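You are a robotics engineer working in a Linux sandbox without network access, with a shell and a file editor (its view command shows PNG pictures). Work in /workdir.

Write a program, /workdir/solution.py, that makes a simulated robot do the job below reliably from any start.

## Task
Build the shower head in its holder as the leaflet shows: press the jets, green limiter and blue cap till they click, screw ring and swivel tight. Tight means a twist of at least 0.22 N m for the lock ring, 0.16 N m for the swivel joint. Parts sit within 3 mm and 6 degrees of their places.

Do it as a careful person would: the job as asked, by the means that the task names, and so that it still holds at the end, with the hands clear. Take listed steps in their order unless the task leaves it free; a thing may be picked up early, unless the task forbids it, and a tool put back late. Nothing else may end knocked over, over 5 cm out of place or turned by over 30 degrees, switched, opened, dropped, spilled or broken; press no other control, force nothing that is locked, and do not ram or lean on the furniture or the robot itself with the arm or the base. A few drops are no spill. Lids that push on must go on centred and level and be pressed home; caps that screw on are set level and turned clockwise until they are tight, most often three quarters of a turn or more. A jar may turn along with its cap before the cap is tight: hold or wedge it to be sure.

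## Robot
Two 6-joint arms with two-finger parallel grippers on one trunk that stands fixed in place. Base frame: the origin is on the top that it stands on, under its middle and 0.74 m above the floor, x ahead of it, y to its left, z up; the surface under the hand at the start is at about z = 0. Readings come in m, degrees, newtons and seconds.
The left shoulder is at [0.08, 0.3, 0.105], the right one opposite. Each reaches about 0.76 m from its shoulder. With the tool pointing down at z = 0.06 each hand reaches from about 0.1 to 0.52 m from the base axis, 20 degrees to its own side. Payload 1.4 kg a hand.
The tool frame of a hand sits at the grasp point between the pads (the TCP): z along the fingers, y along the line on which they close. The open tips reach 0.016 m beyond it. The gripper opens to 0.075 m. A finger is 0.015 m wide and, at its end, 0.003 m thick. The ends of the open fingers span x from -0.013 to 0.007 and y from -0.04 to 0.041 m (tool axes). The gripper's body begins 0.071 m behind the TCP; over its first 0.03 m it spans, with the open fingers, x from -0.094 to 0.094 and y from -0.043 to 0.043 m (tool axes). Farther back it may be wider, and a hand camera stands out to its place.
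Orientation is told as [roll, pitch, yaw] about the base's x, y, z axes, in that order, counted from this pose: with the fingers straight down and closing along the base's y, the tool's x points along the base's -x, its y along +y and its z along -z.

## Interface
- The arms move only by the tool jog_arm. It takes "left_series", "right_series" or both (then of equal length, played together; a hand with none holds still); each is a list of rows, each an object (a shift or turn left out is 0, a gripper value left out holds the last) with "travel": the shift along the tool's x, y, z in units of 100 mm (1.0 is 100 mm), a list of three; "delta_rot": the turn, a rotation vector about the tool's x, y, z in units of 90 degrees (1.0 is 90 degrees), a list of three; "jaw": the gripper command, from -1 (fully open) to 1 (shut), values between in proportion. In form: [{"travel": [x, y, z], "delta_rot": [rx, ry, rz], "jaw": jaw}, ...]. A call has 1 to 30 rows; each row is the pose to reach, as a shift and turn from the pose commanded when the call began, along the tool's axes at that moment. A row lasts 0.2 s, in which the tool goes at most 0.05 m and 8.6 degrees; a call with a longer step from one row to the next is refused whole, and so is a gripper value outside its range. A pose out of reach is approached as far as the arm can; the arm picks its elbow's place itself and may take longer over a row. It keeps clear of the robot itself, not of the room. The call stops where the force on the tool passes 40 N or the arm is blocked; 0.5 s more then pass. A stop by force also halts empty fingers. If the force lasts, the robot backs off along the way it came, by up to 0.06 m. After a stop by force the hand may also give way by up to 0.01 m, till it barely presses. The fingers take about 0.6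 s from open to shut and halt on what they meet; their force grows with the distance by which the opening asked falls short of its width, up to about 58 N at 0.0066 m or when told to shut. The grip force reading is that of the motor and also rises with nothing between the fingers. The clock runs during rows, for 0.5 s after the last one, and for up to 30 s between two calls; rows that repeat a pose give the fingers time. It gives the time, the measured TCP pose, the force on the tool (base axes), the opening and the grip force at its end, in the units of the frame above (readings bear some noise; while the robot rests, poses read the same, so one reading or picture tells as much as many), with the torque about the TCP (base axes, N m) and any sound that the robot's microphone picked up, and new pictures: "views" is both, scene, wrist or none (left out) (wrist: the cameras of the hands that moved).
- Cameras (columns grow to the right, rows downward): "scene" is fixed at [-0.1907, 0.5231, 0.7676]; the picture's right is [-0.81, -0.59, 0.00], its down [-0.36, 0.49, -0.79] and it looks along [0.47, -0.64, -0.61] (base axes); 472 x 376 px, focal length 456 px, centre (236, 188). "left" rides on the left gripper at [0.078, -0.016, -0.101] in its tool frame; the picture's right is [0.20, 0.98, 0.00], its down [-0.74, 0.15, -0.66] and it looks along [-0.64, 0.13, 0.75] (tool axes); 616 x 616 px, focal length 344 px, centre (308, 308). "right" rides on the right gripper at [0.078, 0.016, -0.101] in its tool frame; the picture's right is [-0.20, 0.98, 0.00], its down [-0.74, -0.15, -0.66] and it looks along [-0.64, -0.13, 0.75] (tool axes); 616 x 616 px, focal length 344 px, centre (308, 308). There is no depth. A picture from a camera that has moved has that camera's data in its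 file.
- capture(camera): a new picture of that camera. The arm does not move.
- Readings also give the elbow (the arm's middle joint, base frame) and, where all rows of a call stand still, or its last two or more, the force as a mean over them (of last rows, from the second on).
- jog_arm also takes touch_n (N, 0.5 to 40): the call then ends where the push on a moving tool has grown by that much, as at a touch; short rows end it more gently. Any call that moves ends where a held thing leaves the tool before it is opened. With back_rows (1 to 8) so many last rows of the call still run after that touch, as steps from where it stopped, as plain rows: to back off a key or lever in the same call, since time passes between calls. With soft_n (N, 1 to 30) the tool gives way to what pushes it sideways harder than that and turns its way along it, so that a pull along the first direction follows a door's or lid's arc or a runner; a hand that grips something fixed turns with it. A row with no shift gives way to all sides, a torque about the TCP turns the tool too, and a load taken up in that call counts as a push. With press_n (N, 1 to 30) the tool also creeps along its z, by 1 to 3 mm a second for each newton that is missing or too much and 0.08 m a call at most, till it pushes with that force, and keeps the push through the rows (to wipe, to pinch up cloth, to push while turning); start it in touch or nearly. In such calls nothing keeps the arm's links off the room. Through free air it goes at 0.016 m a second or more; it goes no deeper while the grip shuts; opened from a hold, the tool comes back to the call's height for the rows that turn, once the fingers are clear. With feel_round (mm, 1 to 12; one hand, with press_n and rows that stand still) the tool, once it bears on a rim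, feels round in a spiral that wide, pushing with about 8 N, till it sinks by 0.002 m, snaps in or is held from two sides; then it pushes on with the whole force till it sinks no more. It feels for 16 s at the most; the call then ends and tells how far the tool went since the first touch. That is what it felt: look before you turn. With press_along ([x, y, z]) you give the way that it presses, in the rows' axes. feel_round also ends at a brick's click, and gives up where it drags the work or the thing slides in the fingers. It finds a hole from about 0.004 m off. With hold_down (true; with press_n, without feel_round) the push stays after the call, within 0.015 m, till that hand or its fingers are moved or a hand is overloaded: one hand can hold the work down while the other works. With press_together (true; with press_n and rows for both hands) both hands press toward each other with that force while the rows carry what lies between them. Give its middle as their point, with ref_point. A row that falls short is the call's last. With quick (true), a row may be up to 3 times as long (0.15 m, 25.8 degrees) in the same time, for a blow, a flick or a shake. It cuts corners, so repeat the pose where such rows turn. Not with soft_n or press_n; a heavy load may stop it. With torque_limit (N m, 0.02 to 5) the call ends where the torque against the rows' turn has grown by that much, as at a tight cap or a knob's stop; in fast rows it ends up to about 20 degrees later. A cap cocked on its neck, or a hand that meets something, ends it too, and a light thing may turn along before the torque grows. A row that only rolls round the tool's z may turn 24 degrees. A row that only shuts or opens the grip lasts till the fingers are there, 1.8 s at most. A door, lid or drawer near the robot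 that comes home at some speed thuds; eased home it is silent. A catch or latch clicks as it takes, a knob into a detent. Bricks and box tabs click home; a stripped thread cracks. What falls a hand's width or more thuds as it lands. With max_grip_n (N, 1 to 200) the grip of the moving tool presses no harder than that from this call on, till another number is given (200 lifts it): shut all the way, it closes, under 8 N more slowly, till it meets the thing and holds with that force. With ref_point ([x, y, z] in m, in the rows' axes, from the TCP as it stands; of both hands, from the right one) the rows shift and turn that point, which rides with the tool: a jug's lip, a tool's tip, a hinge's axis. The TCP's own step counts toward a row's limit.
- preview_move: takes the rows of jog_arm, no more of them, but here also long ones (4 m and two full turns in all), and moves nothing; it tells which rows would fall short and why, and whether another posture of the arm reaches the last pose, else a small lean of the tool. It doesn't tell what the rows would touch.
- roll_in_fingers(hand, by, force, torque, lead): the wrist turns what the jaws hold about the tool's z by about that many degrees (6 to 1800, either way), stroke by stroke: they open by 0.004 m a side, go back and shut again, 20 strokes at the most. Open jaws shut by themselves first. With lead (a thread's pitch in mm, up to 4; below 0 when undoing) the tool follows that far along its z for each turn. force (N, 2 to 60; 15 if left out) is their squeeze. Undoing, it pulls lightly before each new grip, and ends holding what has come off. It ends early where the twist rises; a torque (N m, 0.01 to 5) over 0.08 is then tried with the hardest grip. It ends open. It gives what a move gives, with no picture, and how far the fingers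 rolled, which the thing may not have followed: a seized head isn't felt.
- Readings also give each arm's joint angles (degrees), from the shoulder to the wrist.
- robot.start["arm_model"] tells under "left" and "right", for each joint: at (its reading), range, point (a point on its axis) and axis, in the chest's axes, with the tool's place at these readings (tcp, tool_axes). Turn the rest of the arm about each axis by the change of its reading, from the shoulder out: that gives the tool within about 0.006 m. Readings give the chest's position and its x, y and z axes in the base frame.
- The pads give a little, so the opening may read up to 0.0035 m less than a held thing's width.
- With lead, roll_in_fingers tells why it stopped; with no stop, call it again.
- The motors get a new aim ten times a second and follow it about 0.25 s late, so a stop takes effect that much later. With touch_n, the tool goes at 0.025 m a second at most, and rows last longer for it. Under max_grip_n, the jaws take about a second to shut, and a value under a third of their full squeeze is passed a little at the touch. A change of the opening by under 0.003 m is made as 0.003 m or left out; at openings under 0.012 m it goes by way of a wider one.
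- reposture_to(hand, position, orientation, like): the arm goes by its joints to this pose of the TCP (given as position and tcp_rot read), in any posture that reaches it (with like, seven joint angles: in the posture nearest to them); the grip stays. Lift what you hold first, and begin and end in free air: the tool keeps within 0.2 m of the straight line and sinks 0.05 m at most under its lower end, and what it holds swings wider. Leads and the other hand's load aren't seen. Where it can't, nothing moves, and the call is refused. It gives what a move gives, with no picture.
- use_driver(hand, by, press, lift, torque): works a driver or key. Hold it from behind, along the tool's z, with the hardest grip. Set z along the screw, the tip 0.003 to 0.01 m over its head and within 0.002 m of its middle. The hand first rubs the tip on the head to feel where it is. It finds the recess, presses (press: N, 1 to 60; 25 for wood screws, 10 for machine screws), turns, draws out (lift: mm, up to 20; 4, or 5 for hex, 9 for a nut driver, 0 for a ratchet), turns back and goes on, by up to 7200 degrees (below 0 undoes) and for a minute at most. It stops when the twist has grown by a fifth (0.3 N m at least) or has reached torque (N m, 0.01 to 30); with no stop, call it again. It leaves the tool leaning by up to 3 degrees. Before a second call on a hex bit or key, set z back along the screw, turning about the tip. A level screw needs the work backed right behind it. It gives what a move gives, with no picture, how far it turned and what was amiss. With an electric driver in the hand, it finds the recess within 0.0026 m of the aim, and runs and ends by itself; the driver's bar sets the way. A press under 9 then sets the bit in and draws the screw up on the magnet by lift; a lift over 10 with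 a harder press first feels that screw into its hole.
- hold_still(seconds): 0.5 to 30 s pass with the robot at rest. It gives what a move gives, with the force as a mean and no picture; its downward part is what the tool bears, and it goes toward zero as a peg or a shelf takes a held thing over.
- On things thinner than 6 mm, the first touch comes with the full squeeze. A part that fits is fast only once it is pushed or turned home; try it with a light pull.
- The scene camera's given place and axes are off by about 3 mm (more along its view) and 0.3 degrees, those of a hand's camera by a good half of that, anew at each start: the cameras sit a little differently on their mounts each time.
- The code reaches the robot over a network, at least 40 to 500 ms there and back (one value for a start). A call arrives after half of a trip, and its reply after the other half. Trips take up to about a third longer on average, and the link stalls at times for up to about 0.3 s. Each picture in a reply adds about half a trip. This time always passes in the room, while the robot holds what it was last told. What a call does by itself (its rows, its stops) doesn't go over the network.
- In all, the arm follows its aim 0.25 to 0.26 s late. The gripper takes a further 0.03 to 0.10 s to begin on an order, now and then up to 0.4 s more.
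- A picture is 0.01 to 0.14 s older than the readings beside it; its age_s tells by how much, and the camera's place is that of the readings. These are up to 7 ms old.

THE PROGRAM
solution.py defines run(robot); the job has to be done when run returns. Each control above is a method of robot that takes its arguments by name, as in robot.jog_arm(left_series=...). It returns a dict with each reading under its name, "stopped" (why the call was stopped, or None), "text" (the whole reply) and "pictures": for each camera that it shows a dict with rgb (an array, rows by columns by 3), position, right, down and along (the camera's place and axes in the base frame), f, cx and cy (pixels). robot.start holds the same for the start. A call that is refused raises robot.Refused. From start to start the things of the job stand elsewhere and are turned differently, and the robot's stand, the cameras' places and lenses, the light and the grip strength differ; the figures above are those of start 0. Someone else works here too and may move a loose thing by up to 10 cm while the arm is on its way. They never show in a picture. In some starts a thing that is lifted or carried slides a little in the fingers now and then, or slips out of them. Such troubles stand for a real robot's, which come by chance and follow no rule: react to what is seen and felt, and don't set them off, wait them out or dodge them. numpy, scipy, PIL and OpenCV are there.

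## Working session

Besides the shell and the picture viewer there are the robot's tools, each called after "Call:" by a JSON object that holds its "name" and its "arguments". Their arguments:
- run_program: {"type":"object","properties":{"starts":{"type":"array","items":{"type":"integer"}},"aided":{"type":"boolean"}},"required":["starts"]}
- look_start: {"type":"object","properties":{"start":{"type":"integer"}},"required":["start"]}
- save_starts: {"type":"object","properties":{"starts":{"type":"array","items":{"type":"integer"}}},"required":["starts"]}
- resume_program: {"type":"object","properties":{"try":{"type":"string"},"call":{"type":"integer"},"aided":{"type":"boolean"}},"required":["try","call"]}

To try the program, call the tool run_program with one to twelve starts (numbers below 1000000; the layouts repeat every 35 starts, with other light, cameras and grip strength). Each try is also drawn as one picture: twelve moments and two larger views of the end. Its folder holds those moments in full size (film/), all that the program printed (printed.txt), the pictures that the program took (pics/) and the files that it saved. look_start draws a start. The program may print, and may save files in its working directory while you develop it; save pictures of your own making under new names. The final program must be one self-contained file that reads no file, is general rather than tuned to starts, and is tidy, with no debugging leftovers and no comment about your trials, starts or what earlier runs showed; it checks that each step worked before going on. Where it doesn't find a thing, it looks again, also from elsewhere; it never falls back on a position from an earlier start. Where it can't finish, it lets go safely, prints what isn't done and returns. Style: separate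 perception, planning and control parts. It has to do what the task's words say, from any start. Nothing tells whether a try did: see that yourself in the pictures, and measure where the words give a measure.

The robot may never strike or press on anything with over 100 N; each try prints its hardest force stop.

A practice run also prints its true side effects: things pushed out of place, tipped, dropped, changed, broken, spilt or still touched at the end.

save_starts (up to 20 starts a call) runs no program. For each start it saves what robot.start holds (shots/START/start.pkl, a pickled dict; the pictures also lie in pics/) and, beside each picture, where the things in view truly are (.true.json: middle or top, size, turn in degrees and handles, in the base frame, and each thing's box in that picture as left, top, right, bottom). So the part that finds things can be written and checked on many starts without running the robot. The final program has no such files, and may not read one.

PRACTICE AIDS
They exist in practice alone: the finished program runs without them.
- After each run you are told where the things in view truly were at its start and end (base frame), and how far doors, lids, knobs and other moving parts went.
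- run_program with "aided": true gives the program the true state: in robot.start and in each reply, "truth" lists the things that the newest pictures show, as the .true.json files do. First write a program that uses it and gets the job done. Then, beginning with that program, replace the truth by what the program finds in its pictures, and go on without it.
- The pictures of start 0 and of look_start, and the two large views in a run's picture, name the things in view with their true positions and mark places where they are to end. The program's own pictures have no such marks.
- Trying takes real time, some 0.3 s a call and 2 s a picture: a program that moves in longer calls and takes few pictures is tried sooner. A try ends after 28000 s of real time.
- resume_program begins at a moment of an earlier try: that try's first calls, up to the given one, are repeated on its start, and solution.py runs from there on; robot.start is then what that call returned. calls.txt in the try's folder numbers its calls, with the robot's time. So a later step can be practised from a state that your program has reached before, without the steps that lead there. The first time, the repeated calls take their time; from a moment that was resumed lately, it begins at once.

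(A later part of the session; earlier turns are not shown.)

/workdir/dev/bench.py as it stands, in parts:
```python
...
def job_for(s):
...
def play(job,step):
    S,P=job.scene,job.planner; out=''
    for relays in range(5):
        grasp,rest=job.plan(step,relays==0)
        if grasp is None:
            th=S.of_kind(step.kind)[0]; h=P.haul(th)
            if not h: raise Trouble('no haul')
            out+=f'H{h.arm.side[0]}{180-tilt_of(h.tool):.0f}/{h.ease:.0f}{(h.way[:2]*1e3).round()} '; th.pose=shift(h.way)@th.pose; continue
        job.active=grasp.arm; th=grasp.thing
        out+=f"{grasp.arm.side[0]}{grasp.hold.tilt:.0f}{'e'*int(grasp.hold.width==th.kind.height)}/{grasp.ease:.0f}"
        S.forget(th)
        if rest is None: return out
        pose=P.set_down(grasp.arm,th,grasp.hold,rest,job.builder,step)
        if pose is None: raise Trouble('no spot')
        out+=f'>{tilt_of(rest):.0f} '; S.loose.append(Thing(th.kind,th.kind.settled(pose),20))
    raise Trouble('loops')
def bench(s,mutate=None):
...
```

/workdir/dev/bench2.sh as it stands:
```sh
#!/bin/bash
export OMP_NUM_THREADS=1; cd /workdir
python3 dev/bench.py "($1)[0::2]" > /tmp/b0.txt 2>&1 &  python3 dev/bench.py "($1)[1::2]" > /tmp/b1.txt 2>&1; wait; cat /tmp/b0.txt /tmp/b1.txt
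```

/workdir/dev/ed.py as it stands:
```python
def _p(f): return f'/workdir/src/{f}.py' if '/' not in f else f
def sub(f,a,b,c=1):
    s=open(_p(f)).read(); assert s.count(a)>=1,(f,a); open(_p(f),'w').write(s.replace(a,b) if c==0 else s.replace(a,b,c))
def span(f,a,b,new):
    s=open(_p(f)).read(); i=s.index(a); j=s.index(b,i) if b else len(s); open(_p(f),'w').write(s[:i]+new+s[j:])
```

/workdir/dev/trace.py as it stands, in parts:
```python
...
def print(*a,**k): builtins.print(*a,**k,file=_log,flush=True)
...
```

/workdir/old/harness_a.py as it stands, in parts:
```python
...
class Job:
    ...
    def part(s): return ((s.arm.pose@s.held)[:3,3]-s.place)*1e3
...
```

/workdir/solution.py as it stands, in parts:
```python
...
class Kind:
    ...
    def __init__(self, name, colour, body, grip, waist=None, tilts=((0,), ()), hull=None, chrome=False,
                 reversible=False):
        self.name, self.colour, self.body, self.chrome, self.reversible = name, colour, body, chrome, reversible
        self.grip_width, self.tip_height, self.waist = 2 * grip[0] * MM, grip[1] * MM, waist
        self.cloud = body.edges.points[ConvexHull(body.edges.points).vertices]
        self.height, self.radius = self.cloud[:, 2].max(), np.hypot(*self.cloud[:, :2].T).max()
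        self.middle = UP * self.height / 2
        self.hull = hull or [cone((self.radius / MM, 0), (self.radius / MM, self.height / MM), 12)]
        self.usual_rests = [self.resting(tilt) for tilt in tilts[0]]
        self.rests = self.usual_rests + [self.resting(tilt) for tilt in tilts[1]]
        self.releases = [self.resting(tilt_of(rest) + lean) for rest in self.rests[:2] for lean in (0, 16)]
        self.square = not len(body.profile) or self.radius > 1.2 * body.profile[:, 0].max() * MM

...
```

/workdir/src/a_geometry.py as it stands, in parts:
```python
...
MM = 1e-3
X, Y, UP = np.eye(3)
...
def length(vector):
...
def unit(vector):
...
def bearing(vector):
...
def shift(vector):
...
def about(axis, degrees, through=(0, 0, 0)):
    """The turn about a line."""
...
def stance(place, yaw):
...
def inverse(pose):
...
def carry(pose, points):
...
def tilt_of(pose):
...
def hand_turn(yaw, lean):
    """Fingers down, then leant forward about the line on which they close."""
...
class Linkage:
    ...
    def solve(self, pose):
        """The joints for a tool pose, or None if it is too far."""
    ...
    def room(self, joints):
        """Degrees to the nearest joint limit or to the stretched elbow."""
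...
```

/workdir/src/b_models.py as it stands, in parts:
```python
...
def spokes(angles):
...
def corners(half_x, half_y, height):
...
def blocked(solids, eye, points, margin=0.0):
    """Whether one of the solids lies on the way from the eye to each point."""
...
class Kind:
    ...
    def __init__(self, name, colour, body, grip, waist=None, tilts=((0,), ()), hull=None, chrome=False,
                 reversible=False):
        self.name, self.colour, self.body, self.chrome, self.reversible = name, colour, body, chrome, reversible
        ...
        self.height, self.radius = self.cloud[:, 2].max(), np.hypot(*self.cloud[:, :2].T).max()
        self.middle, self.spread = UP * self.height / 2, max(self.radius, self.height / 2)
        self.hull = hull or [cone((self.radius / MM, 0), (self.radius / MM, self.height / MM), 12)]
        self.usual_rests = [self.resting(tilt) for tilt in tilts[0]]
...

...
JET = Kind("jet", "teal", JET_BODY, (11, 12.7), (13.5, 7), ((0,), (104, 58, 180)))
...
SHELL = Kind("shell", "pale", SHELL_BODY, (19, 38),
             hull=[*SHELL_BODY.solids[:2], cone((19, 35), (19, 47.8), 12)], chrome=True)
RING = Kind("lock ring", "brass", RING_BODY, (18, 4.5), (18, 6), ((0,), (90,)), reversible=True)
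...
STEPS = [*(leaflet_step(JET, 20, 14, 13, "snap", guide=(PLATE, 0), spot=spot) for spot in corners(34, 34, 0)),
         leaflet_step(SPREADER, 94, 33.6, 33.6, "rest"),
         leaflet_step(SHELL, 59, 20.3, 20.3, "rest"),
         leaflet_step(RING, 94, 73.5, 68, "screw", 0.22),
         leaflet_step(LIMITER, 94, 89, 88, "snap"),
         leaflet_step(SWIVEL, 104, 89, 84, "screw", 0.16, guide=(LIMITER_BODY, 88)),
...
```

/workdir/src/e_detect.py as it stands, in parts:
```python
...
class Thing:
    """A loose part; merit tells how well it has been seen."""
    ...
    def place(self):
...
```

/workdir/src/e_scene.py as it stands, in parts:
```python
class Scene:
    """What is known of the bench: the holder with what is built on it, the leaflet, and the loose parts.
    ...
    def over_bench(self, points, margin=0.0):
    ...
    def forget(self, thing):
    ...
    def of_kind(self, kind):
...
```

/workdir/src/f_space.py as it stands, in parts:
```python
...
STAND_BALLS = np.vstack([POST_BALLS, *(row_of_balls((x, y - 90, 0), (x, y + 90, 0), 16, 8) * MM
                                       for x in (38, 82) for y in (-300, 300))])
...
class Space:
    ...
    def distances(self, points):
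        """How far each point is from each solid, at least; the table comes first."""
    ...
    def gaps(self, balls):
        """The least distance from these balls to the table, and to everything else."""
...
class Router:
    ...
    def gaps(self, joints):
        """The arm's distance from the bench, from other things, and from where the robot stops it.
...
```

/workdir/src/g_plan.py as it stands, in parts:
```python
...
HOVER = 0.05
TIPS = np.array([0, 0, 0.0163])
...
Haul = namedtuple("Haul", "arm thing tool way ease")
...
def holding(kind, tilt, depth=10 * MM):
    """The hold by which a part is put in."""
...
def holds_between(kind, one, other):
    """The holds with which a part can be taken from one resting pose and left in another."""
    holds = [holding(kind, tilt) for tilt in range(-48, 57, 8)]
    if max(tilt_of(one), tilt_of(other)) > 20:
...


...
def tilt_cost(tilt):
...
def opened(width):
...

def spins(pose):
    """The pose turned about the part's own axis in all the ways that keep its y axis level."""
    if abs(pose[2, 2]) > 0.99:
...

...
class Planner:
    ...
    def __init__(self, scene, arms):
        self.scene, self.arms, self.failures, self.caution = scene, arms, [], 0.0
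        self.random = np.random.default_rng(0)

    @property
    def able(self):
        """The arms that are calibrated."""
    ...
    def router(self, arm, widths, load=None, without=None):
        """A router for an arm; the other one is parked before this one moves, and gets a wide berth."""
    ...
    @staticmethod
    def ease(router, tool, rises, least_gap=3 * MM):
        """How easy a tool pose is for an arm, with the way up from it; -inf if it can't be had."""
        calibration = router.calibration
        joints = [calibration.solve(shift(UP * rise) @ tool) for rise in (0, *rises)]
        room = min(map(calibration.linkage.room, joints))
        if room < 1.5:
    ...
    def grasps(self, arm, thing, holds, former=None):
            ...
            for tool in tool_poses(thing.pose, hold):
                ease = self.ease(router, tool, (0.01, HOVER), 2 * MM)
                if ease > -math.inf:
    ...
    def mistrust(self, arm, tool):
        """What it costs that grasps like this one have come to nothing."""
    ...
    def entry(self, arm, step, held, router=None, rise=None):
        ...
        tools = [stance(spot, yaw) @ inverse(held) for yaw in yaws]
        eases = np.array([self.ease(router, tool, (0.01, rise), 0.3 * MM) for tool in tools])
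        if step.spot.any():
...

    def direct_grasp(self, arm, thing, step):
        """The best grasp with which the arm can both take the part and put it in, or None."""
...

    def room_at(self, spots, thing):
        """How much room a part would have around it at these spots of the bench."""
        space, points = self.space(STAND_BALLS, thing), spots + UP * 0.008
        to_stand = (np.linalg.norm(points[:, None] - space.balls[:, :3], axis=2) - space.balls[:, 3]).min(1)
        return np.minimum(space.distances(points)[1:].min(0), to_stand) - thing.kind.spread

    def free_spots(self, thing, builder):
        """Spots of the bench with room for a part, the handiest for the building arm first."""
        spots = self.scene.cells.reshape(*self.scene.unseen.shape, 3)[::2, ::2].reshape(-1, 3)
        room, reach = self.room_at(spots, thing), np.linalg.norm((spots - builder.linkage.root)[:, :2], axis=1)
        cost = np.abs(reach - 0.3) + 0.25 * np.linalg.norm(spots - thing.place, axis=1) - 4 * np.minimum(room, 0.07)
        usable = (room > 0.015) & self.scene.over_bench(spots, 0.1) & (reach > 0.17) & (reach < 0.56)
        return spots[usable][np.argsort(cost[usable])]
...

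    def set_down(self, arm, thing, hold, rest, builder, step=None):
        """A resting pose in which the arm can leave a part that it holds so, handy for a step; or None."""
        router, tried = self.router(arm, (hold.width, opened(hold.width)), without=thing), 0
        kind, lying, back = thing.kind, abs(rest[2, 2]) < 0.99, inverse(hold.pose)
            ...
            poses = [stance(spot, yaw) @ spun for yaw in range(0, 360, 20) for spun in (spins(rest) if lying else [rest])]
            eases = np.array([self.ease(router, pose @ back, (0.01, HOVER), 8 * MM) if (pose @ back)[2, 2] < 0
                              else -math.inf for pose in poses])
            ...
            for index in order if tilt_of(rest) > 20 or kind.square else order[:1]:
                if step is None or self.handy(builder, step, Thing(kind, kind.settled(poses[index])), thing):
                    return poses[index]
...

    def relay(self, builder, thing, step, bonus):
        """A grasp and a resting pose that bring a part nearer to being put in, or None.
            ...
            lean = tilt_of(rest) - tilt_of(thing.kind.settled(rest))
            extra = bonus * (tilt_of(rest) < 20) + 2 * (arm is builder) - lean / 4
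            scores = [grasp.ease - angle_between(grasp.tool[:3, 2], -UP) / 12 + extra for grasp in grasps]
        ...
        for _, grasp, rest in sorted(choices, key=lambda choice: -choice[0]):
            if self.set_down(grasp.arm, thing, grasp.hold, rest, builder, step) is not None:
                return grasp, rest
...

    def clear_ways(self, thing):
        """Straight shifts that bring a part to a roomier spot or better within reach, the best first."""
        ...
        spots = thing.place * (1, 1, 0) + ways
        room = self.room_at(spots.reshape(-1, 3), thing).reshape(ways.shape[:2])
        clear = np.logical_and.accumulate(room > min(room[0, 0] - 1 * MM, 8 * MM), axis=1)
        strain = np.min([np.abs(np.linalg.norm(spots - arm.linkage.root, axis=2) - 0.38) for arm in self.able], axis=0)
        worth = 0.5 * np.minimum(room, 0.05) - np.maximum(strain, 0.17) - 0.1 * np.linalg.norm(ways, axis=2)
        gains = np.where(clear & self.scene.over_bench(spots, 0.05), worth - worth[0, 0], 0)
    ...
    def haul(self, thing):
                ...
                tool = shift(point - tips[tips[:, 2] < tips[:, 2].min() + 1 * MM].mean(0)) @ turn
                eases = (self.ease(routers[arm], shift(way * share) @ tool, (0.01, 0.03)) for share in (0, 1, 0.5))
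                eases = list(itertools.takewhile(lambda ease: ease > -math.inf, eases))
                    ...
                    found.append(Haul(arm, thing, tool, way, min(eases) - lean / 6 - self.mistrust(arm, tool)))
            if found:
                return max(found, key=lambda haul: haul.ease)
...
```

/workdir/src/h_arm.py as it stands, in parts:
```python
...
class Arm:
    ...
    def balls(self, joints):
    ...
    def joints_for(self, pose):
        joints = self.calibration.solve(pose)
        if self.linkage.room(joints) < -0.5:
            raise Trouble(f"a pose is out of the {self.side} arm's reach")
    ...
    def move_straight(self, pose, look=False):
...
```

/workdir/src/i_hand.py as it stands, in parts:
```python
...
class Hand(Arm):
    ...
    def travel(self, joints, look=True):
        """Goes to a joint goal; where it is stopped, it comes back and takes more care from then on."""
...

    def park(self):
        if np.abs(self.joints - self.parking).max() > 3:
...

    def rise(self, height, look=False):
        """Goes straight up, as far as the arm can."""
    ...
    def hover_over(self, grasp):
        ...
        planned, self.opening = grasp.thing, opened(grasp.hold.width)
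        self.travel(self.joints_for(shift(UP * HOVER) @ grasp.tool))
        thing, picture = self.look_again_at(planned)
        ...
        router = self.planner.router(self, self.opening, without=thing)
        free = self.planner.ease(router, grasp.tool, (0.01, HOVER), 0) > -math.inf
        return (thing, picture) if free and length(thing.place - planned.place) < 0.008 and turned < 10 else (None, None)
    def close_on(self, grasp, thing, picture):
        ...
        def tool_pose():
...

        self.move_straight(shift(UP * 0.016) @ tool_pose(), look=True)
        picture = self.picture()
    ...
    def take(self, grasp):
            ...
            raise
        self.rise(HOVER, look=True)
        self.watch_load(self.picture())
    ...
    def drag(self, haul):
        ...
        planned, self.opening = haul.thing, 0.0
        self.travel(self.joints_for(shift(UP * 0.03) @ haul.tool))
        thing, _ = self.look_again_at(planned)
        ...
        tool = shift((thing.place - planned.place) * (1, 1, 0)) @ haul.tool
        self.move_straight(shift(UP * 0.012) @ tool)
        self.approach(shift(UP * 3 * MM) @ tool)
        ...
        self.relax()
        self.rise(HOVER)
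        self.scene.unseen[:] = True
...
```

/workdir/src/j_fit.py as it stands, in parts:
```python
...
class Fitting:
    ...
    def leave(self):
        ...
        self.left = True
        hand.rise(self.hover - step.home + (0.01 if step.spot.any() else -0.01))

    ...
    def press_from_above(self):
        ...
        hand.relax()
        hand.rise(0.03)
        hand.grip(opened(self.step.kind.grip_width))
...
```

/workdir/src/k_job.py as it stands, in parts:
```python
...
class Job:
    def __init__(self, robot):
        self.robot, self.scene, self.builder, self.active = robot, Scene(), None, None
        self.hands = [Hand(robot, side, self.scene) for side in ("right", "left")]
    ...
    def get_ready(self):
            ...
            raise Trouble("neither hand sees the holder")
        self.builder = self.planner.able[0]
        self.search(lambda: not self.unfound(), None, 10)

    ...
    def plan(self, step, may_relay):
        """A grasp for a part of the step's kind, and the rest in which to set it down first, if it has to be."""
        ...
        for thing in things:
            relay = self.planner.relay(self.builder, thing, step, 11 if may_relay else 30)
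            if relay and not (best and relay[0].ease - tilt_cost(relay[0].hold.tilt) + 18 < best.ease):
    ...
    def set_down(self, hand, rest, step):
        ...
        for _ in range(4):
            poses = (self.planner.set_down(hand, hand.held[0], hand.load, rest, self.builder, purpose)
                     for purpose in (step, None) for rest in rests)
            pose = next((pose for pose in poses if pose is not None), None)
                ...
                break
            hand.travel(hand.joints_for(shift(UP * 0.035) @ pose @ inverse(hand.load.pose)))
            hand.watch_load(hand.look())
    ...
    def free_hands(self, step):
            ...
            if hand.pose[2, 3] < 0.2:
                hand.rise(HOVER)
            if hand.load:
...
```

```bash
cd /workdir; cat > /tmp/v.py <<'EOF'
exec(open('/workdir/dev/bench.py').read().split("if __name__")[0])
for s,kind in ((11,SHELL),(34,RING)):
    job=job_for(s); S,P=job.scene,job.planner
    for st in STEPS:
        if st.kind is kind: break
        S.built.append(Thing(st.kind,S.holder@shift(st.spot+UP*st.home))); [S.forget(t) for t in S.of_kind(st.kind)]
    th=S.of_kind(kind)[0]; W=P.clear_ways(th); print(np.round(np.array(W)[:8,:2]*1e3).tolist())
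    point=th.place*(1,1,0)+UP*kind.height
    for arm in job.hands:
        R=P.router(arm,0.0,without=th)
        for lean,roll in itertools.product((55,60,65,70,75),(90,-90)):
            turn = hand_turn(bearing(point - arm.linkage.root), lean) @ about(UP, roll)
            tips = carry(turn, corners(6, 2.8, TIPS[2] / MM) * MM); tool = shift(point - tips[tips[:, 2] < tips[:, 2].min() + 1 * MM].mean(0)) @ turn
            js=[arm.calibration.solve(shift(UP*r)@tool) for r in (0,.03)]
            if js[0] is not None: print(arm.side,lean,roll,js[0].round(0),[round(arm.linkage.room(j),1) for j in js],(R.gaps(js[0])*1e3).round(0))
EOF
OMP_NUM_THREADS=1 python3 /tmp/v.py
```

```text
[[-48.0, 13.0], [-50.0, 0.0], [-48.0, -13.0], [-43.0, -25.0], [-26.0, 15.0], [-21.0, -21.0], [-15.0, -26.0], [-14.0, 14.0]]
left 65 90 [ 21.  78.  26.  11.  94. -88.] [np.float64(3.0), -inf] [ 47.  21. 143.]
left 65 -90 [13. 78. 26. 11. 86. 88.] [np.float64(3.0), -inf] [ 47.   8. 151.]
left 70 90 [ 21.  73.  40.  -4.  94. -89.] [np.float64(6.5), np.float64(5.8)] [ 38.  15. 155.]
left 70 -90 [13. 73. 40. -4. 86. 89.] [np.float64(6.5), np.float64(5.8)] [ 38.  10. 162.]
left 75 90 [ 21.  72.  47. -15.  94. -89.] [np.float64(8.2), np.float64(7.9)] [ 29.  10. 160.]
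left 75 -90 [ 13.  72.  47. -15.  86.  89.] [np.float64(8.2), np.float64(7.9)] [ 29.   6. 168.]
[[-130.0, -75.0], [-145.0, -39.0], [-106.0, -106.0], [-75.0, -130.0], [-106.0, 106.0], [-75.0, 130.0], [-110.0, 0.0], [-39.0, -145.0]]
left 60 90 [ 31.  82.  21.  17.  94. -88.] [np.float64(1.7), -inf] [ 12.  -2. 127.]
left 60 -90 [22. 82. 21. 17. 86. 88.] [np.float64(1.7), -inf] [ 12.  -2. 136.]
left 65 90 [ 31.  75.  39.   0.  94. -88.] [np.float64(6.3), np.float64(5.8)] [ 11. -21. 143.]
left 65 -90 [22. 75. 39.  0. 86. 88.] [np.float64(6.3), np.float64(5.8)] [ 11.  -4. 151.]
left 70 90 [ 31.  74.  47. -11.  94. -89.] [np.float64(8.3), np.float64(8.2)] [  2. -38. 150.]
left 70 -90 [ 22.  74.  47. -11.  86.  89.] [np.float64(8.3), np.float64(8.2)] [  2. -14. 158.]
left 75 90 [ 31.  74.  52. -21.  94. -89.] [np.float64(9.5), np.float64(9.6)] [ -7. -38. 153.]
left 75 -90 [ 22.  74.  52. -21.  86.  89.] [np.float64(9.5), np.float64(9.6)] [ -7. -14. 161.]
right 55 90 [17. 70. 41. 14. 86. 88.] [np.float64(6.8), np.float64(5.7)] [ 12.  46. 162.]
right 55 -90 [ 26.  70.  41.  14.  94. -88.] [np.float64(6.8), np.float64(5.7)] [ 12.  18. 154.]
right 60 90 [17. 66. 52.  1. 86. 88.] [np.float64(9.5), np.float64(9.0)] [ 12.  37. 172.]
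right 60 -90 [ 26.  66.  52.   1.  94. -88.] [np.float64(9.5), np.float64(9.0)] [ 12.   9. 164.]
right 65 90 [ 17.  65.  59. -10.  86.  88.] [np.float64(11.4), np.float64(11.1)] [ 11.  26. 179.]
right 65 -90 [ 26.  65.  59. -10.  94. -88.] [np.float64(11.4), np.float64(11.1)] [ 11.   0. 171.]
right 70 90 [ 17.  65.  64. -20.  86.  88.] [np.float64(12.6), np.float64(12.5)] [  2.  14. 183.]
right 70 -90 [ 26.  65.  64. -20.  94. -88.] [np.float64(12.6), np.float64(12.5)] [  2.  -2. 175.]
right 75 90 [ 17.  66.  67. -29.  86.  89.] [np.float64(13.4), np.float64(13.5)] [ -7.   7. 184.]
right 75 -90 [ 26.  66.  67. -29.  94. -89.] [np.float64(13.4), np.float64(13.5)] [ -7.  -2. 176.]
```

```bash
cd /workdir; cat > /tmp/e1.py <<'EOF'
exec(open('/workdir/dev/ed.py').read())
span('g_plan','    def room_at(self','        cost = np.abs(reach - 0.3)','''    def room_at(self, spots, thing):
        """How far these spots of the bench are from everything but one part."""
        space, points = self.space(STAND_BALLS, thing), spots.reshape(-1, 3) * (1, 1, 0) + UP * 0.008
        to_stand = (np.linalg.norm(points[:, None] - space.balls[:, :3], axis=2) - space.balls[:, 3]).min(1)
        return np.minimum(space.distances(points)[1:].min(0), to_stand).reshape(spots.shape[:-1])

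    def free_spots(self, thing, builder):
        """Spots of the bench with room for a part, the handiest for the building arm first."""
        spots = self.scene.cells.reshape(*self.scene.unseen.shape, 3)[::2, ::2].reshape(-1, 3)
        room = self.room_at(spots, thing) - max(thing.kind.radius, thing.kind.height / 2)
        reach = np.linalg.norm((spots - builder.linkage.root)[:, :2], axis=1)
''')
sub('b_models','''        self.middle, self.spread = UP * self.height / 2, max(self.radius, self.height / 2)
''','''        self.middle = UP * self.height / 2
''')
sub('g_plan','''        room = self.room_at(spots.reshape(-1, 3), thing).reshape(ways.shape[:2])
        clear = np.logical_and.accumulate(room > min(room[0, 0] - 1 * MM, 8 * MM), axis=1)''','''        cloud = carry(thing.pose, thing.kind.cloud)
        outline = cloud[np.unique((cloud @ spokes(np.arange(16) * math.tau / 16).T).argmax(0))]
        outline = np.vstack([outline, (outline + np.roll(outline, 1, 0)) / 2])
        room = self.room_at(ways[:, :, None] + outline, thing).min(2)
        clear = np.logical_and.accumulate(room > min(room[0, 0] - 1 * MM, 4 * MM), axis=1)''')
sub('g_plan','worth = 0.5 * np.minimum(room, 0.05)','worth = 0.3 * np.minimum(room, 0.05)')
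span('g_plan','                eases = (self.ease(routers[arm], shift(way','            if found:','''                eases = (self.ease(routers[arm], shift(way * part / 4) @ tool, (0.01, 0.03)) for part in range(5))
                eases = list(itertools.takewhile(lambda ease: ease > -math.inf, eases))
                if len(eases) > 2:
                    ease = min(eases) + 3 * len(eases) - lean / 6 - self.mistrust(arm, tool)
                    found.append(Haul(arm, thing, tool, way * (len(eases) - 1) / 4, ease))
''')
EOF
python3 /tmp/e1.py; time dev/bench2.sh '11,34'
```

```text
11 l30/41 | r30/43 | r8/25>0 r45/30 | FAIL[40s] | l0/25>0 l38/28 | FAIL[52s] | Hr55/26[-145.  -39.] r45/26 | r16/24>0 r45/35 | l-72/24>16 l45/33 | r0/26>0 r45/31 | r8/24>0 r45/29 
     jet (-7 -133) no haul 
     shell (67 -229) no haul
34 l0/45 | l-10/39 | r0/25>0 r38/30 | l16/24>0 l-10/37 | l0/25>0 l30/34 | l56/23>0 l30/35 | Hr60/19[-65. -37.] r48/19>0 l30/38 | l30/38 | r-54/25>0 l30/43 | l30/37 | l30/35
real	1m59.779s
user	2m35.271s
sys	0m0.294s
```

```bash
cd /workdir; cat > /tmp/e1.py <<'EOF'
exec(open('/workdir/dev/ed.py').read())
span('g_plan','    def clear_ways(self',None,'''    def ways_to_drag(self, thing):
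        """Straight lines of shifts from a part, and what each gains in room or reach; nothing where it is blocked."""
        ways = spokes(np.arange(24) * math.tau / 24)[:, None] * np.arange(0, 0.16, 0.015)[:, None]
        spots, cloud = thing.place * (1, 1, 0) + ways, carry(thing.pose, thing.kind.cloud)
        outline = cloud[(cloud @ spokes(np.arange(12) * math.tau / 12).T).argmax(0)]
        outline = np.vstack([outline, (outline + np.roll(outline, 1, 0)) / 2])
        room = self.room_at(ways[:, :, None] + outline, thing).min(2)
        clear = np.logical_and.accumulate(room > min(room[0, 0] - 1 * MM, 3 * MM), axis=1)
        strain = np.min([np.abs(np.linalg.norm(spots - arm.linkage.root, axis=2) - 0.38) for arm in self.able], axis=0)
        worth = 0.3 * np.minimum(room, 0.05) - np.maximum(strain, 0.2) - 0.03 * np.linalg.norm(ways, axis=2)
        return ways, np.where(clear & self.scene.over_bench(spots, 0.05), worth - worth[0, 0], 0)

    def touches(self, arm, router, point):
        """The easiest poses that have the shut fingertips on a point, one for each way to turn the hand."""
        for yaw, roll in itertools.product((0, -20, 20, -50, 50), (90, -90, 0)):
            found = []
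            for lean in range(0, 76, 5):
                turn = hand_turn(bearing(point - arm.linkage.root) + yaw, lean) @ about(UP, roll)
                tips = carry(turn, corners(6, 2.8, TIPS[2] / MM) * MM)
                tool = shift(point - tips[tips[:, 2] < tips[:, 2].min() + 1 * MM].mean(0)) @ turn
                found.append((self.ease(router, tool, (0.01, 0.03)) - lean / 6 - self.mistrust(arm, tool), tool))
            yield from (each for each in sorted(found, key=lambda each: -each[0])[:2] if each[0] > -math.inf)

    def haul(self, thing):
        """The best way to drag a part that no hand can take, or None. A slim one is pressed behind its middle."""
        kind, (ways, gains), found = thing.kind, self.ways_to_drag(thing), []
        top = thing.place * (1, 1, 0) + UP * carry(thing.pose, kind.cloud)[:, 2].max()
        behind = kind.grip_width / 4 * (thing.upright and kind.radius < kind.height)
        for arm in self.able:
            router = self.router(arm, 0.0, without=thing)
            for ease, tool in sorted(self.touches(arm, router, top), key=lambda each: -each[0])[:6]:
                for line_of_ways, line_of_gains in zip(ways, gains):
                    start = shift(-unit(line_of_ways[1]) * behind) @ tool
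                    for way, gain in zip(line_of_ways[:line_of_gains.argmax() + 1], line_of_gains):
                        if self.ease(router, shift(way) @ start, (0.01, 0.03), 1 * MM) == -math.inf:
                            break
                        found += [Haul(arm, thing, start, way, ease + 150 * gain)] * (gain > 4 * MM)
        return max(found, key=lambda haul: haul.ease, default=None)
''')
sub('g_plan','found += [Haul(arm, thing, start, way, ease + 150 * gain)] * (gain > 4 * MM)','''if gain > 4 * MM:
                            found.append(Haul(arm, thing, start, way, ease + 200 * gain))''')
EOF
python3 /tmp/e1.py; time dev/bench2.sh '11,34'
```

```text
11 l30/41 | r30/43 | r8/25>0 r45/30 | FAIL[39s] | l0/25>0 l38/28 | FAIL[17s] | Hr55/36[-130.  -35.] r45/26 | r16/24>0 r45/35 | l-72/24>16 l45/33 | r0/26>0 r45/31 | r8/24>0 r45/29 
     jet (-7 -133) no haul 
     shell (67 -229) no haul
34 l0/45 | l-10/39 | r0/25>0 r38/30 | l16/24>0 l-10/37 | l0/25>0 l30/34 | l56/23>0 l30/35 | Hr60/35[-106. -106.] r38/28 | l30/38 | r-54/25>0 l30/43 | l30/37 | l30/35
real	1m25.098s
user	2m1.483s
sys	0m0.252s
```

```bash
cd /workdir; cat > /tmp/v.py <<'EOF'
exec(open('/workdir/dev/bench.py').read().split("if __name__")[0])
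for s,kind in ((11,JET),(11,SHELL)):
    job=job_for(s); S,P=job.scene,job.planner
    for st in STEPS:
        if st.kind is kind: break
        S.built.append(Thing(st.kind,S.holder@shift(st.spot+UP*st.home))); [S.forget(t) for t in S.of_kind(st.kind)]
    th=max(S.of_kind(kind),key=lambda t:t.place[0]); W,G=P.ways_to_drag(th); print([(round(bearing(w[1])),round(g.max()*1e3),g.argmax()*15) for w,g in zip(W,G) if g.max()>.002])
    point=th.place*(1,1,0)+UP*kind.height
    t0=time.time(); job.plan(st,True) if kind is SHELL else P.relay(job.builder,th,st,11); print('plan',time.time()-t0)
    for arm in job.hands:
        R=P.router(arm,0.0,without=th)
        for e,tool in sorted(P.touches(arm,R,point),key=lambda e:-e[0])[:6]:
            j=arm.calibration.solve(tool); w=W[G.max(1).argmax()]
            print(arm.side,round(e),round(180-tilt_of(tool)),j.round(0),[(R.gaps(arm.calibration.solve(shift(x)@tool))[1]*1e3).round(0) for x in w[:6] if arm.calibration.solve(shift(x)@tool) is not None])
EOF
OMP_NUM_THREADS=1 python3 /tmp/v.py | sed 's/np.float64//g;s/np.int64//g'
```

```text
[(75, 2, (60)), (90, 45, (150)), (105, 83, (150)), (120, 31, (45)), (135, 23, (30)), (150, 24, (30)), (165, 13, (15)), (180, 11, (15)), (-165, 10, (15)), (-150, 21, (30)), (-135, 21, (30)), (-120, 29, (45)), (-105, 88, (150)), (-90, 43, (150)), (-75, 9, (45))]
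plan 0.17440462112426758
right 10 50 [ 26.  61.  52.  18. 106. 104.] [(8.0), (5.0), (5.0), (5.0), (3.0), (3.0)]
right 10 50 [21. 63. 48. 18. 87. 87.] [(6.0), (3.0), (3.0), (3.0), (3.0), (13.0)]
right 9 45 [ 26.  66.  38.  32. 104. 105.] [(16.0), (13.0), (13.0), (13.0), (10.0), (10.0)]
left 11 50 [21. 62. 50. 17. 87. 87.] [(5.0), (6.0), (5.0), (4.0), (-6.0), (-11.0)]
left 5 45 [ 25.  65.  41.  31. 104. 105.] [(10.0), (-1.0), (-1.0), (-4.0)]
left 3 50 [ 26.  60.  54.  17. 106. 104.] [(6.0), (-8.0), (-11.0), (-11.0), (-13.0), (-11.0)]
[(105, 9, (45)), (120, 19, (45)), (135, 38, (60)), (150, 60, (75)), (165, 60, (75)), (180, 46, (60)), (-165, 47, (75)), (-150, 36, (75)), (-135, 27, (105)), (-120, 46, (150)), (-105, 2, (120))]
plan 0.18721818923950195
left 6 75 [ 21.  72.  47. -15.  94. -89.] [(10.0), (7.0), (4.0), (2.0), (-4.0), (-5.0)]
left 6 70 [ 21.  73.  40.  -4.  94. -89.] [(15.0), (13.0), (10.0), (5.0), (5.0), (1.0)]
left 6 70 [13. 73. 40. -4. 86. 89.] [(10.0), (7.0), (5.0), (2.0), (-1.0), (-3.0)]
left 6 75 [ 19.  70.  51. -15. 111.  96.] [(22.0), (18.0), (18.0), (9.0), (9.0), (12.0)]
left 5 70 [ 19.  70.  45.  -5. 110.  98.] [(27.0), (26.0), (22.0), (18.0), (18.0), (18.0)]
left 3 75 [ 13.  72.  47. -15.  86.  89.] [(6.0), (3.0), (0.0), (-2.0), (-5.0), (-8.0)]
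```

```bash
cd /workdir; sed -i "s/raise Trouble('no haul')/raise Trouble('no haul after '+out)/" dev/bench.py; cat > /tmp/v.py <<'EOF'
exec(open('/workdir/dev/bench.py').read().split("if __name__")[0])
for s,k in ((11,3),(11,5)):
    job=job_for(s); S,P=job.scene,job.planner; kind=STEPS[k].kind
    for st in STEPS[:k]:
        S.built.append(Thing(st.kind,S.holder@shift(st.spot+UP*st.home))); S.forget(min(S.of_kind(st.kind),key=lambda t:t.place[0]))
    st=STEPS[k]; th=S.of_kind(kind)[0]
    for it in range(3):
        h=P.haul(th)
        if not h: break
        th.pose=shift(h.way)@th.pose; print(h.arm.side,h.way*1e3,th.place,[length((th.place-a.linkage.root)[:2]) for a in job.hands], job.plan(st,True)[0] is not None)
    for arm in job.hands:
        R=P.router(arm,opened(kind.grip_width),without=th)
        for tilt in (30,40,48,56):
          for yaw in (-30,-15,0,15,30):
            tool=stance(th.place*(1,1,0),bearing(th.place-arm.linkage.root)+yaw)@inverse(holding(kind,tilt).pose); j=arm.calibration.solve(shift(UP*.05)@tool)
            if j is not None: print(arm.side,tilt,yaw,j.round(0),(R.gaps(arm.calibration.solve(tool))*1e3).round(0))
EOF
OMP_NUM_THREADS=1 python3 /tmp/v.py | sed 's/np.float64//g;s/np.int64//g'
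```

```text
right [ -38.82 -144.89    0.  ] [ 0.65 -0.14  0.01] [0.6129216076729687, 0.7388772197628296] False
right [-45.   0.   0.] [ 0.61 -0.14  0.01] [0.5695629502182357, 0.7033268109444802] False
right 30 -15 [18. 56. 33. 61. 98. 14.] [ 13.  42. 179.]
right 30 0 [16. 54. 37. 58. 90. -0.] [ 13.  48. 182.]
right 30 15 [ 15.  56.  33.  61.  82. -14.] [ 13.  48. 181.]
right 40 -30 [ 21.  45.  57.  42. 111.  28.] [ 13.  26. 195.]
right 40 -15 [ 18.  41.  65.  35. 101.  13.] [ 13.  39. 202.]
right 40 0 [16. 40. 67. 32. 90. -0.] [ 13.  48. 205.]
right 40 15 [ 14.  41.  65.  35.  79. -13.] [ 13.  52. 204.]
right 40 30 [ 12.  45.  57.  42.  69. -28.] [ 13.  54. 198.]
right 48 -30 [ 22.  38.  73.  26. 116.  26.] [ 13.  11. 208.]
right 48 -15 [ 19.  34.  80.  18. 103.  12.] [ 13.  39. 215.]
right 48 0 [16. 33. 82. 16. 90. -0.] [ 13.  48. 218.]
right 48 15 [ 13.  34.  80.  18.  77. -12.] [ 13.  55. 217.]
right 48 30 [ 10.  38.  73.  26.  64. -26.] [ 13.  57. 211.]
right 56 -30 [ 23.  34.  85.  10. 120.  23.] [ -0.  11. 218.]
right 56 -15 [ 20.  30.  92.   2. 106.  11.] [ -0.  36. 222.]
right 56 0 [16. 29. 95. -0. 90. -0.] [ -0.  49. 224.]
right 56 15 [ 12.  30.  92.   2.  74. -11.] [ -0.  55. 225.]
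right 56 30 [  9.  34.  85.  10.  60. -23.] [ -0.  57. 221.]
left [-72.44  19.41   0.  ] [0.71 0.1  0.02] [0.7652352616311697, 0.6854861716945848] False
left 56 0 [17. 62. 31. 30. 90.  0.] [ 25.  -1. 172.]
```

```bash
cd /workdir; cat > /tmp/e1.py <<'EOF'
exec(open('/workdir/dev/ed.py').read())
sub('g_plan','holds = [holding(kind, tilt) for tilt in range(-48, 57, 8)]','holds = [holding(kind, tilt) for tilt in (*range(-48, 41, 8), *range(44, 65, 4))]')
sub('g_plan','''def spins(pose):''','''def way_up(linkage, tool, height=HOVER):
    """The shift from a tool pose at the bench to above it; a stretched arm draws back as well."""
    out = (tool[:3, 3] - linkage.root) * (1, 1, 0)
    return height * (UP - 0.4 * unit(out) * (length(out) > 0.62))


def spins(pose):''')
sub('g_plan','''    def ease(router, tool, rises, least_gap=3 * MM):
        """How easy a tool pose is for an arm, with the way up from it; -inf if it can't be had."""
        calibration = router.calibration
        joints = [calibration.solve(shift(UP * rise) @ tool) for rise in (0, *rises)]
''','''    def ease(router, tool, least_gap, way=None):
        """How easy a tool pose is for an arm, with the way up from it; -inf if it can't be had."""
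        calibration = router.calibration
        way = way_up(calibration.linkage, tool) if way is None else way
        joints = [calibration.solve(shift(rise) @ tool) for rise in (0 * way, 0.01 * unit(way), way)]
''')
sub('g_plan','self.ease(router, tool, (0.01, HOVER), 2 * MM)','self.ease(router, tool, 2 * MM)')
sub('g_plan','self.ease(router, tool, (0.01, rise), 0.3 * MM)','self.ease(router, tool, 0.3 * MM, UP * rise)')
sub('g_plan','self.ease(router, pose @ back, (0.01, HOVER), 8 * MM)','self.ease(router, pose @ back, 8 * MM)')
sub('g_plan','self.ease(router, tool, (0.01, 0.03))','self.ease(router, tool, 3 * MM)')
sub('g_plan','self.ease(router, shift(way) @ start, (0.01, 0.03), 1 * MM)','self.ease(router, shift(way) @ start, 1 * MM)')
sub('i_hand','self.planner.ease(router, grasp.tool, (0.01, HOVER), 0)','self.planner.ease(router, grasp.tool, 0)')
sub('i_hand','self.travel(self.joints_for(shift(UP * HOVER) @ grasp.tool))','self.travel_over(grasp.tool)')
sub('i_hand','self.travel(self.joints_for(shift(UP * 0.03) @ haul.tool))','self.travel_over(haul.tool)')
sub('i_hand','''    def park(self):''','''    def travel_over(self, tool, height=HOVER):
        self.travel(self.joints_for(shift(way_up(self.linkage, tool, height)) @ tool))

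    def lift(self, look=False):
        """Leaves the bench."""
        self.rise(way_up(self.linkage, self.pose), look)

    def park(self):''')
span('i_hand','    def rise(self','            if self.linkage.room','''    def rise(self, way, look=False):
        """Goes straight along a way, as far as the arm can."""
        for share in (1, 0.7, 0.45, 0.2):
            pose = shift(way * share) @ self.pose
''')
sub('i_hand','self.rise(HOVER, look=True)','self.lift(look=True)',0)
sub('i_hand','self.rise(HOVER)','self.lift()',0)
sub('i_hand','self.move_straight(shift(UP * 0.016) @ tool_pose(), look=True)','self.move_straight(shift(way_up(self.linkage, grasp.tool, 0.016)) @ tool_pose(), look=True)')
sub('i_hand','self.move_straight(shift(UP * 0.012) @ tool)','self.move_straight(shift(way_up(self.linkage, tool, 0.012)) @ tool)')
sub('j_fit','hand.rise(self.hover - step.home + (0.01 if step.spot.any() else -0.01))','hand.rise(UP * (self.hover - step.home + (0.01 if step.spot.any() else -0.01)))')
sub('j_fit','hand.rise(0.03)','hand.rise(UP * 0.03)')
sub('k_job','hand.rise(HOVER)','hand.rise(UP * HOVER)')
sub('k_job','hand.travel(hand.joints_for(shift(UP * 0.035) @ pose @ inverse(hand.load.pose)))','hand.travel_over(pose @ inverse(hand.load.pose), 0.035)')
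# builders per step
sub('g_plan','''    def direct_grasp(self''','''    def builder(self, step, favoured):
        """The arm that is to put a part in: the favoured one, unless the other has it much easier."""
        if self.builders[0] is not step:
            eases = {}
            for arm, tilt in itertools.product(self.able, self.TILTS):
                entry = self.entry(arm, step, holding(step.kind, tilt).pose)
                eases[arm] = max(eases.get(arm, -math.inf), entry.ease - tilt_cost(tilt) if entry else -math.inf)
            self.builders = step, eases
        return max(self.able, key=lambda arm: self.builders[1][arm] + 4 * (arm is favoured))

    def direct_grasp(self''')
sub('g_plan','''        self.random = np.random.default_rng(0)

    @property''','''        self.random, self.builders = np.random.default_rng(0), (None, {})

    @property''')
sub('g_plan','''    def set_down(self, arm, thing, hold, rest, builder, step=None):
        """A resting pose in which the arm can leave a part that it holds so, handy for a step; or None."""
''','''    def set_down(self, arm, thing, hold, rest, step, handy=True):
        """A resting pose in which the arm can leave a part that it holds so, if need be handy for its step; or None."""
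        builder = self.builder(step, arm)
''')
sub('g_plan','if step is None or self.handy(','if not handy or self.handy(')
sub('g_plan','def relay(self, builder, thing, step, bonus):','def relay(self, thing, step, bonus):')
sub('g_plan','2 * (arm is builder)','2 * (arm is self.builder(step, arm))')
sub('g_plan','grasp.hold, rest, builder, step) is not None','grasp.hold, rest, step) is not None')
sub('k_job','self.planner.relay(self.builder, thing','self.planner.relay(thing')
sub('k_job','''hand.load, rest, self.builder, purpose)
                     for purpose in (step, None) for rest in rests)''','''hand.load, rest, step, handy)
                     for handy in (True, False) for rest in rests)''')
sub('k_job','        self.builder = self.planner.able[0]\n','')
sub('k_job','self.robot, self.scene, self.builder, self.active = robot, Scene(), None, None','self.robot, self.scene, self.active = robot, Scene(), None')
sub('/workdir/dev/bench.py','rest,job.builder,step)','rest,step)')
EOF
python3 /tmp/e1.py; time dev/bench2.sh '11,34,19,25,30,8'
```

```text
11 l30/41 | r30/43 | r8/25>0 r45/30 | Hr50/27[ -39. -145.] r44/24>0 l38/25 | l0/25>0 l38/25 | Hl70/18[-72.  19.] l56/21>0 l45/24 | Hr50/36[-130.  -35.] r45/26 | l16/24>0 l38/34 | l-72/24>16 l45/34 | r0/26>0 r45/31 | r8/24>0 r45/29
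19 l0/48 | l30/45 | l0/47 | l10/44 | l10/38 | r20/41 | r20/46 | r10/48 | r-72/20>92 r-54/27>0 r20/51 | l20/44 | l20/41
30 r10/49 | l30/45 | l0/48 | l10/46 | l20/35 | r20/40 | r10/45 | r10/48 | r102/21>92 r72/20>16 r20/51 | r20/45 | l20/41
34 l0/45 | l-10/39 | r0/25>0 r38/32 | l16/24>0 l-10/37 | l0/25>0 l30/34 | l45/23 | Hr60/36[-106. -106.] r38/28 | l30/38 | r-54/25>0 l30/43 | l30/37 | l30/35
25 r0/50 | r0/46 | r0/46 | r32/25>0 r10/49 | r38/32 | r10/47 | r10/50 | r96/26>92 r72/21>16 r20/52 | r20/46 | r20/42
8 l0/49 | l0/48 | l0/46 | l10/48 | l10/41 | l10/43 | l20/44 | l10/49 | r-54/22>0 r20/52 | r20/45 | l20/38
real	1m36.760s
user	2m57.160s
sys	0m0.264s
```

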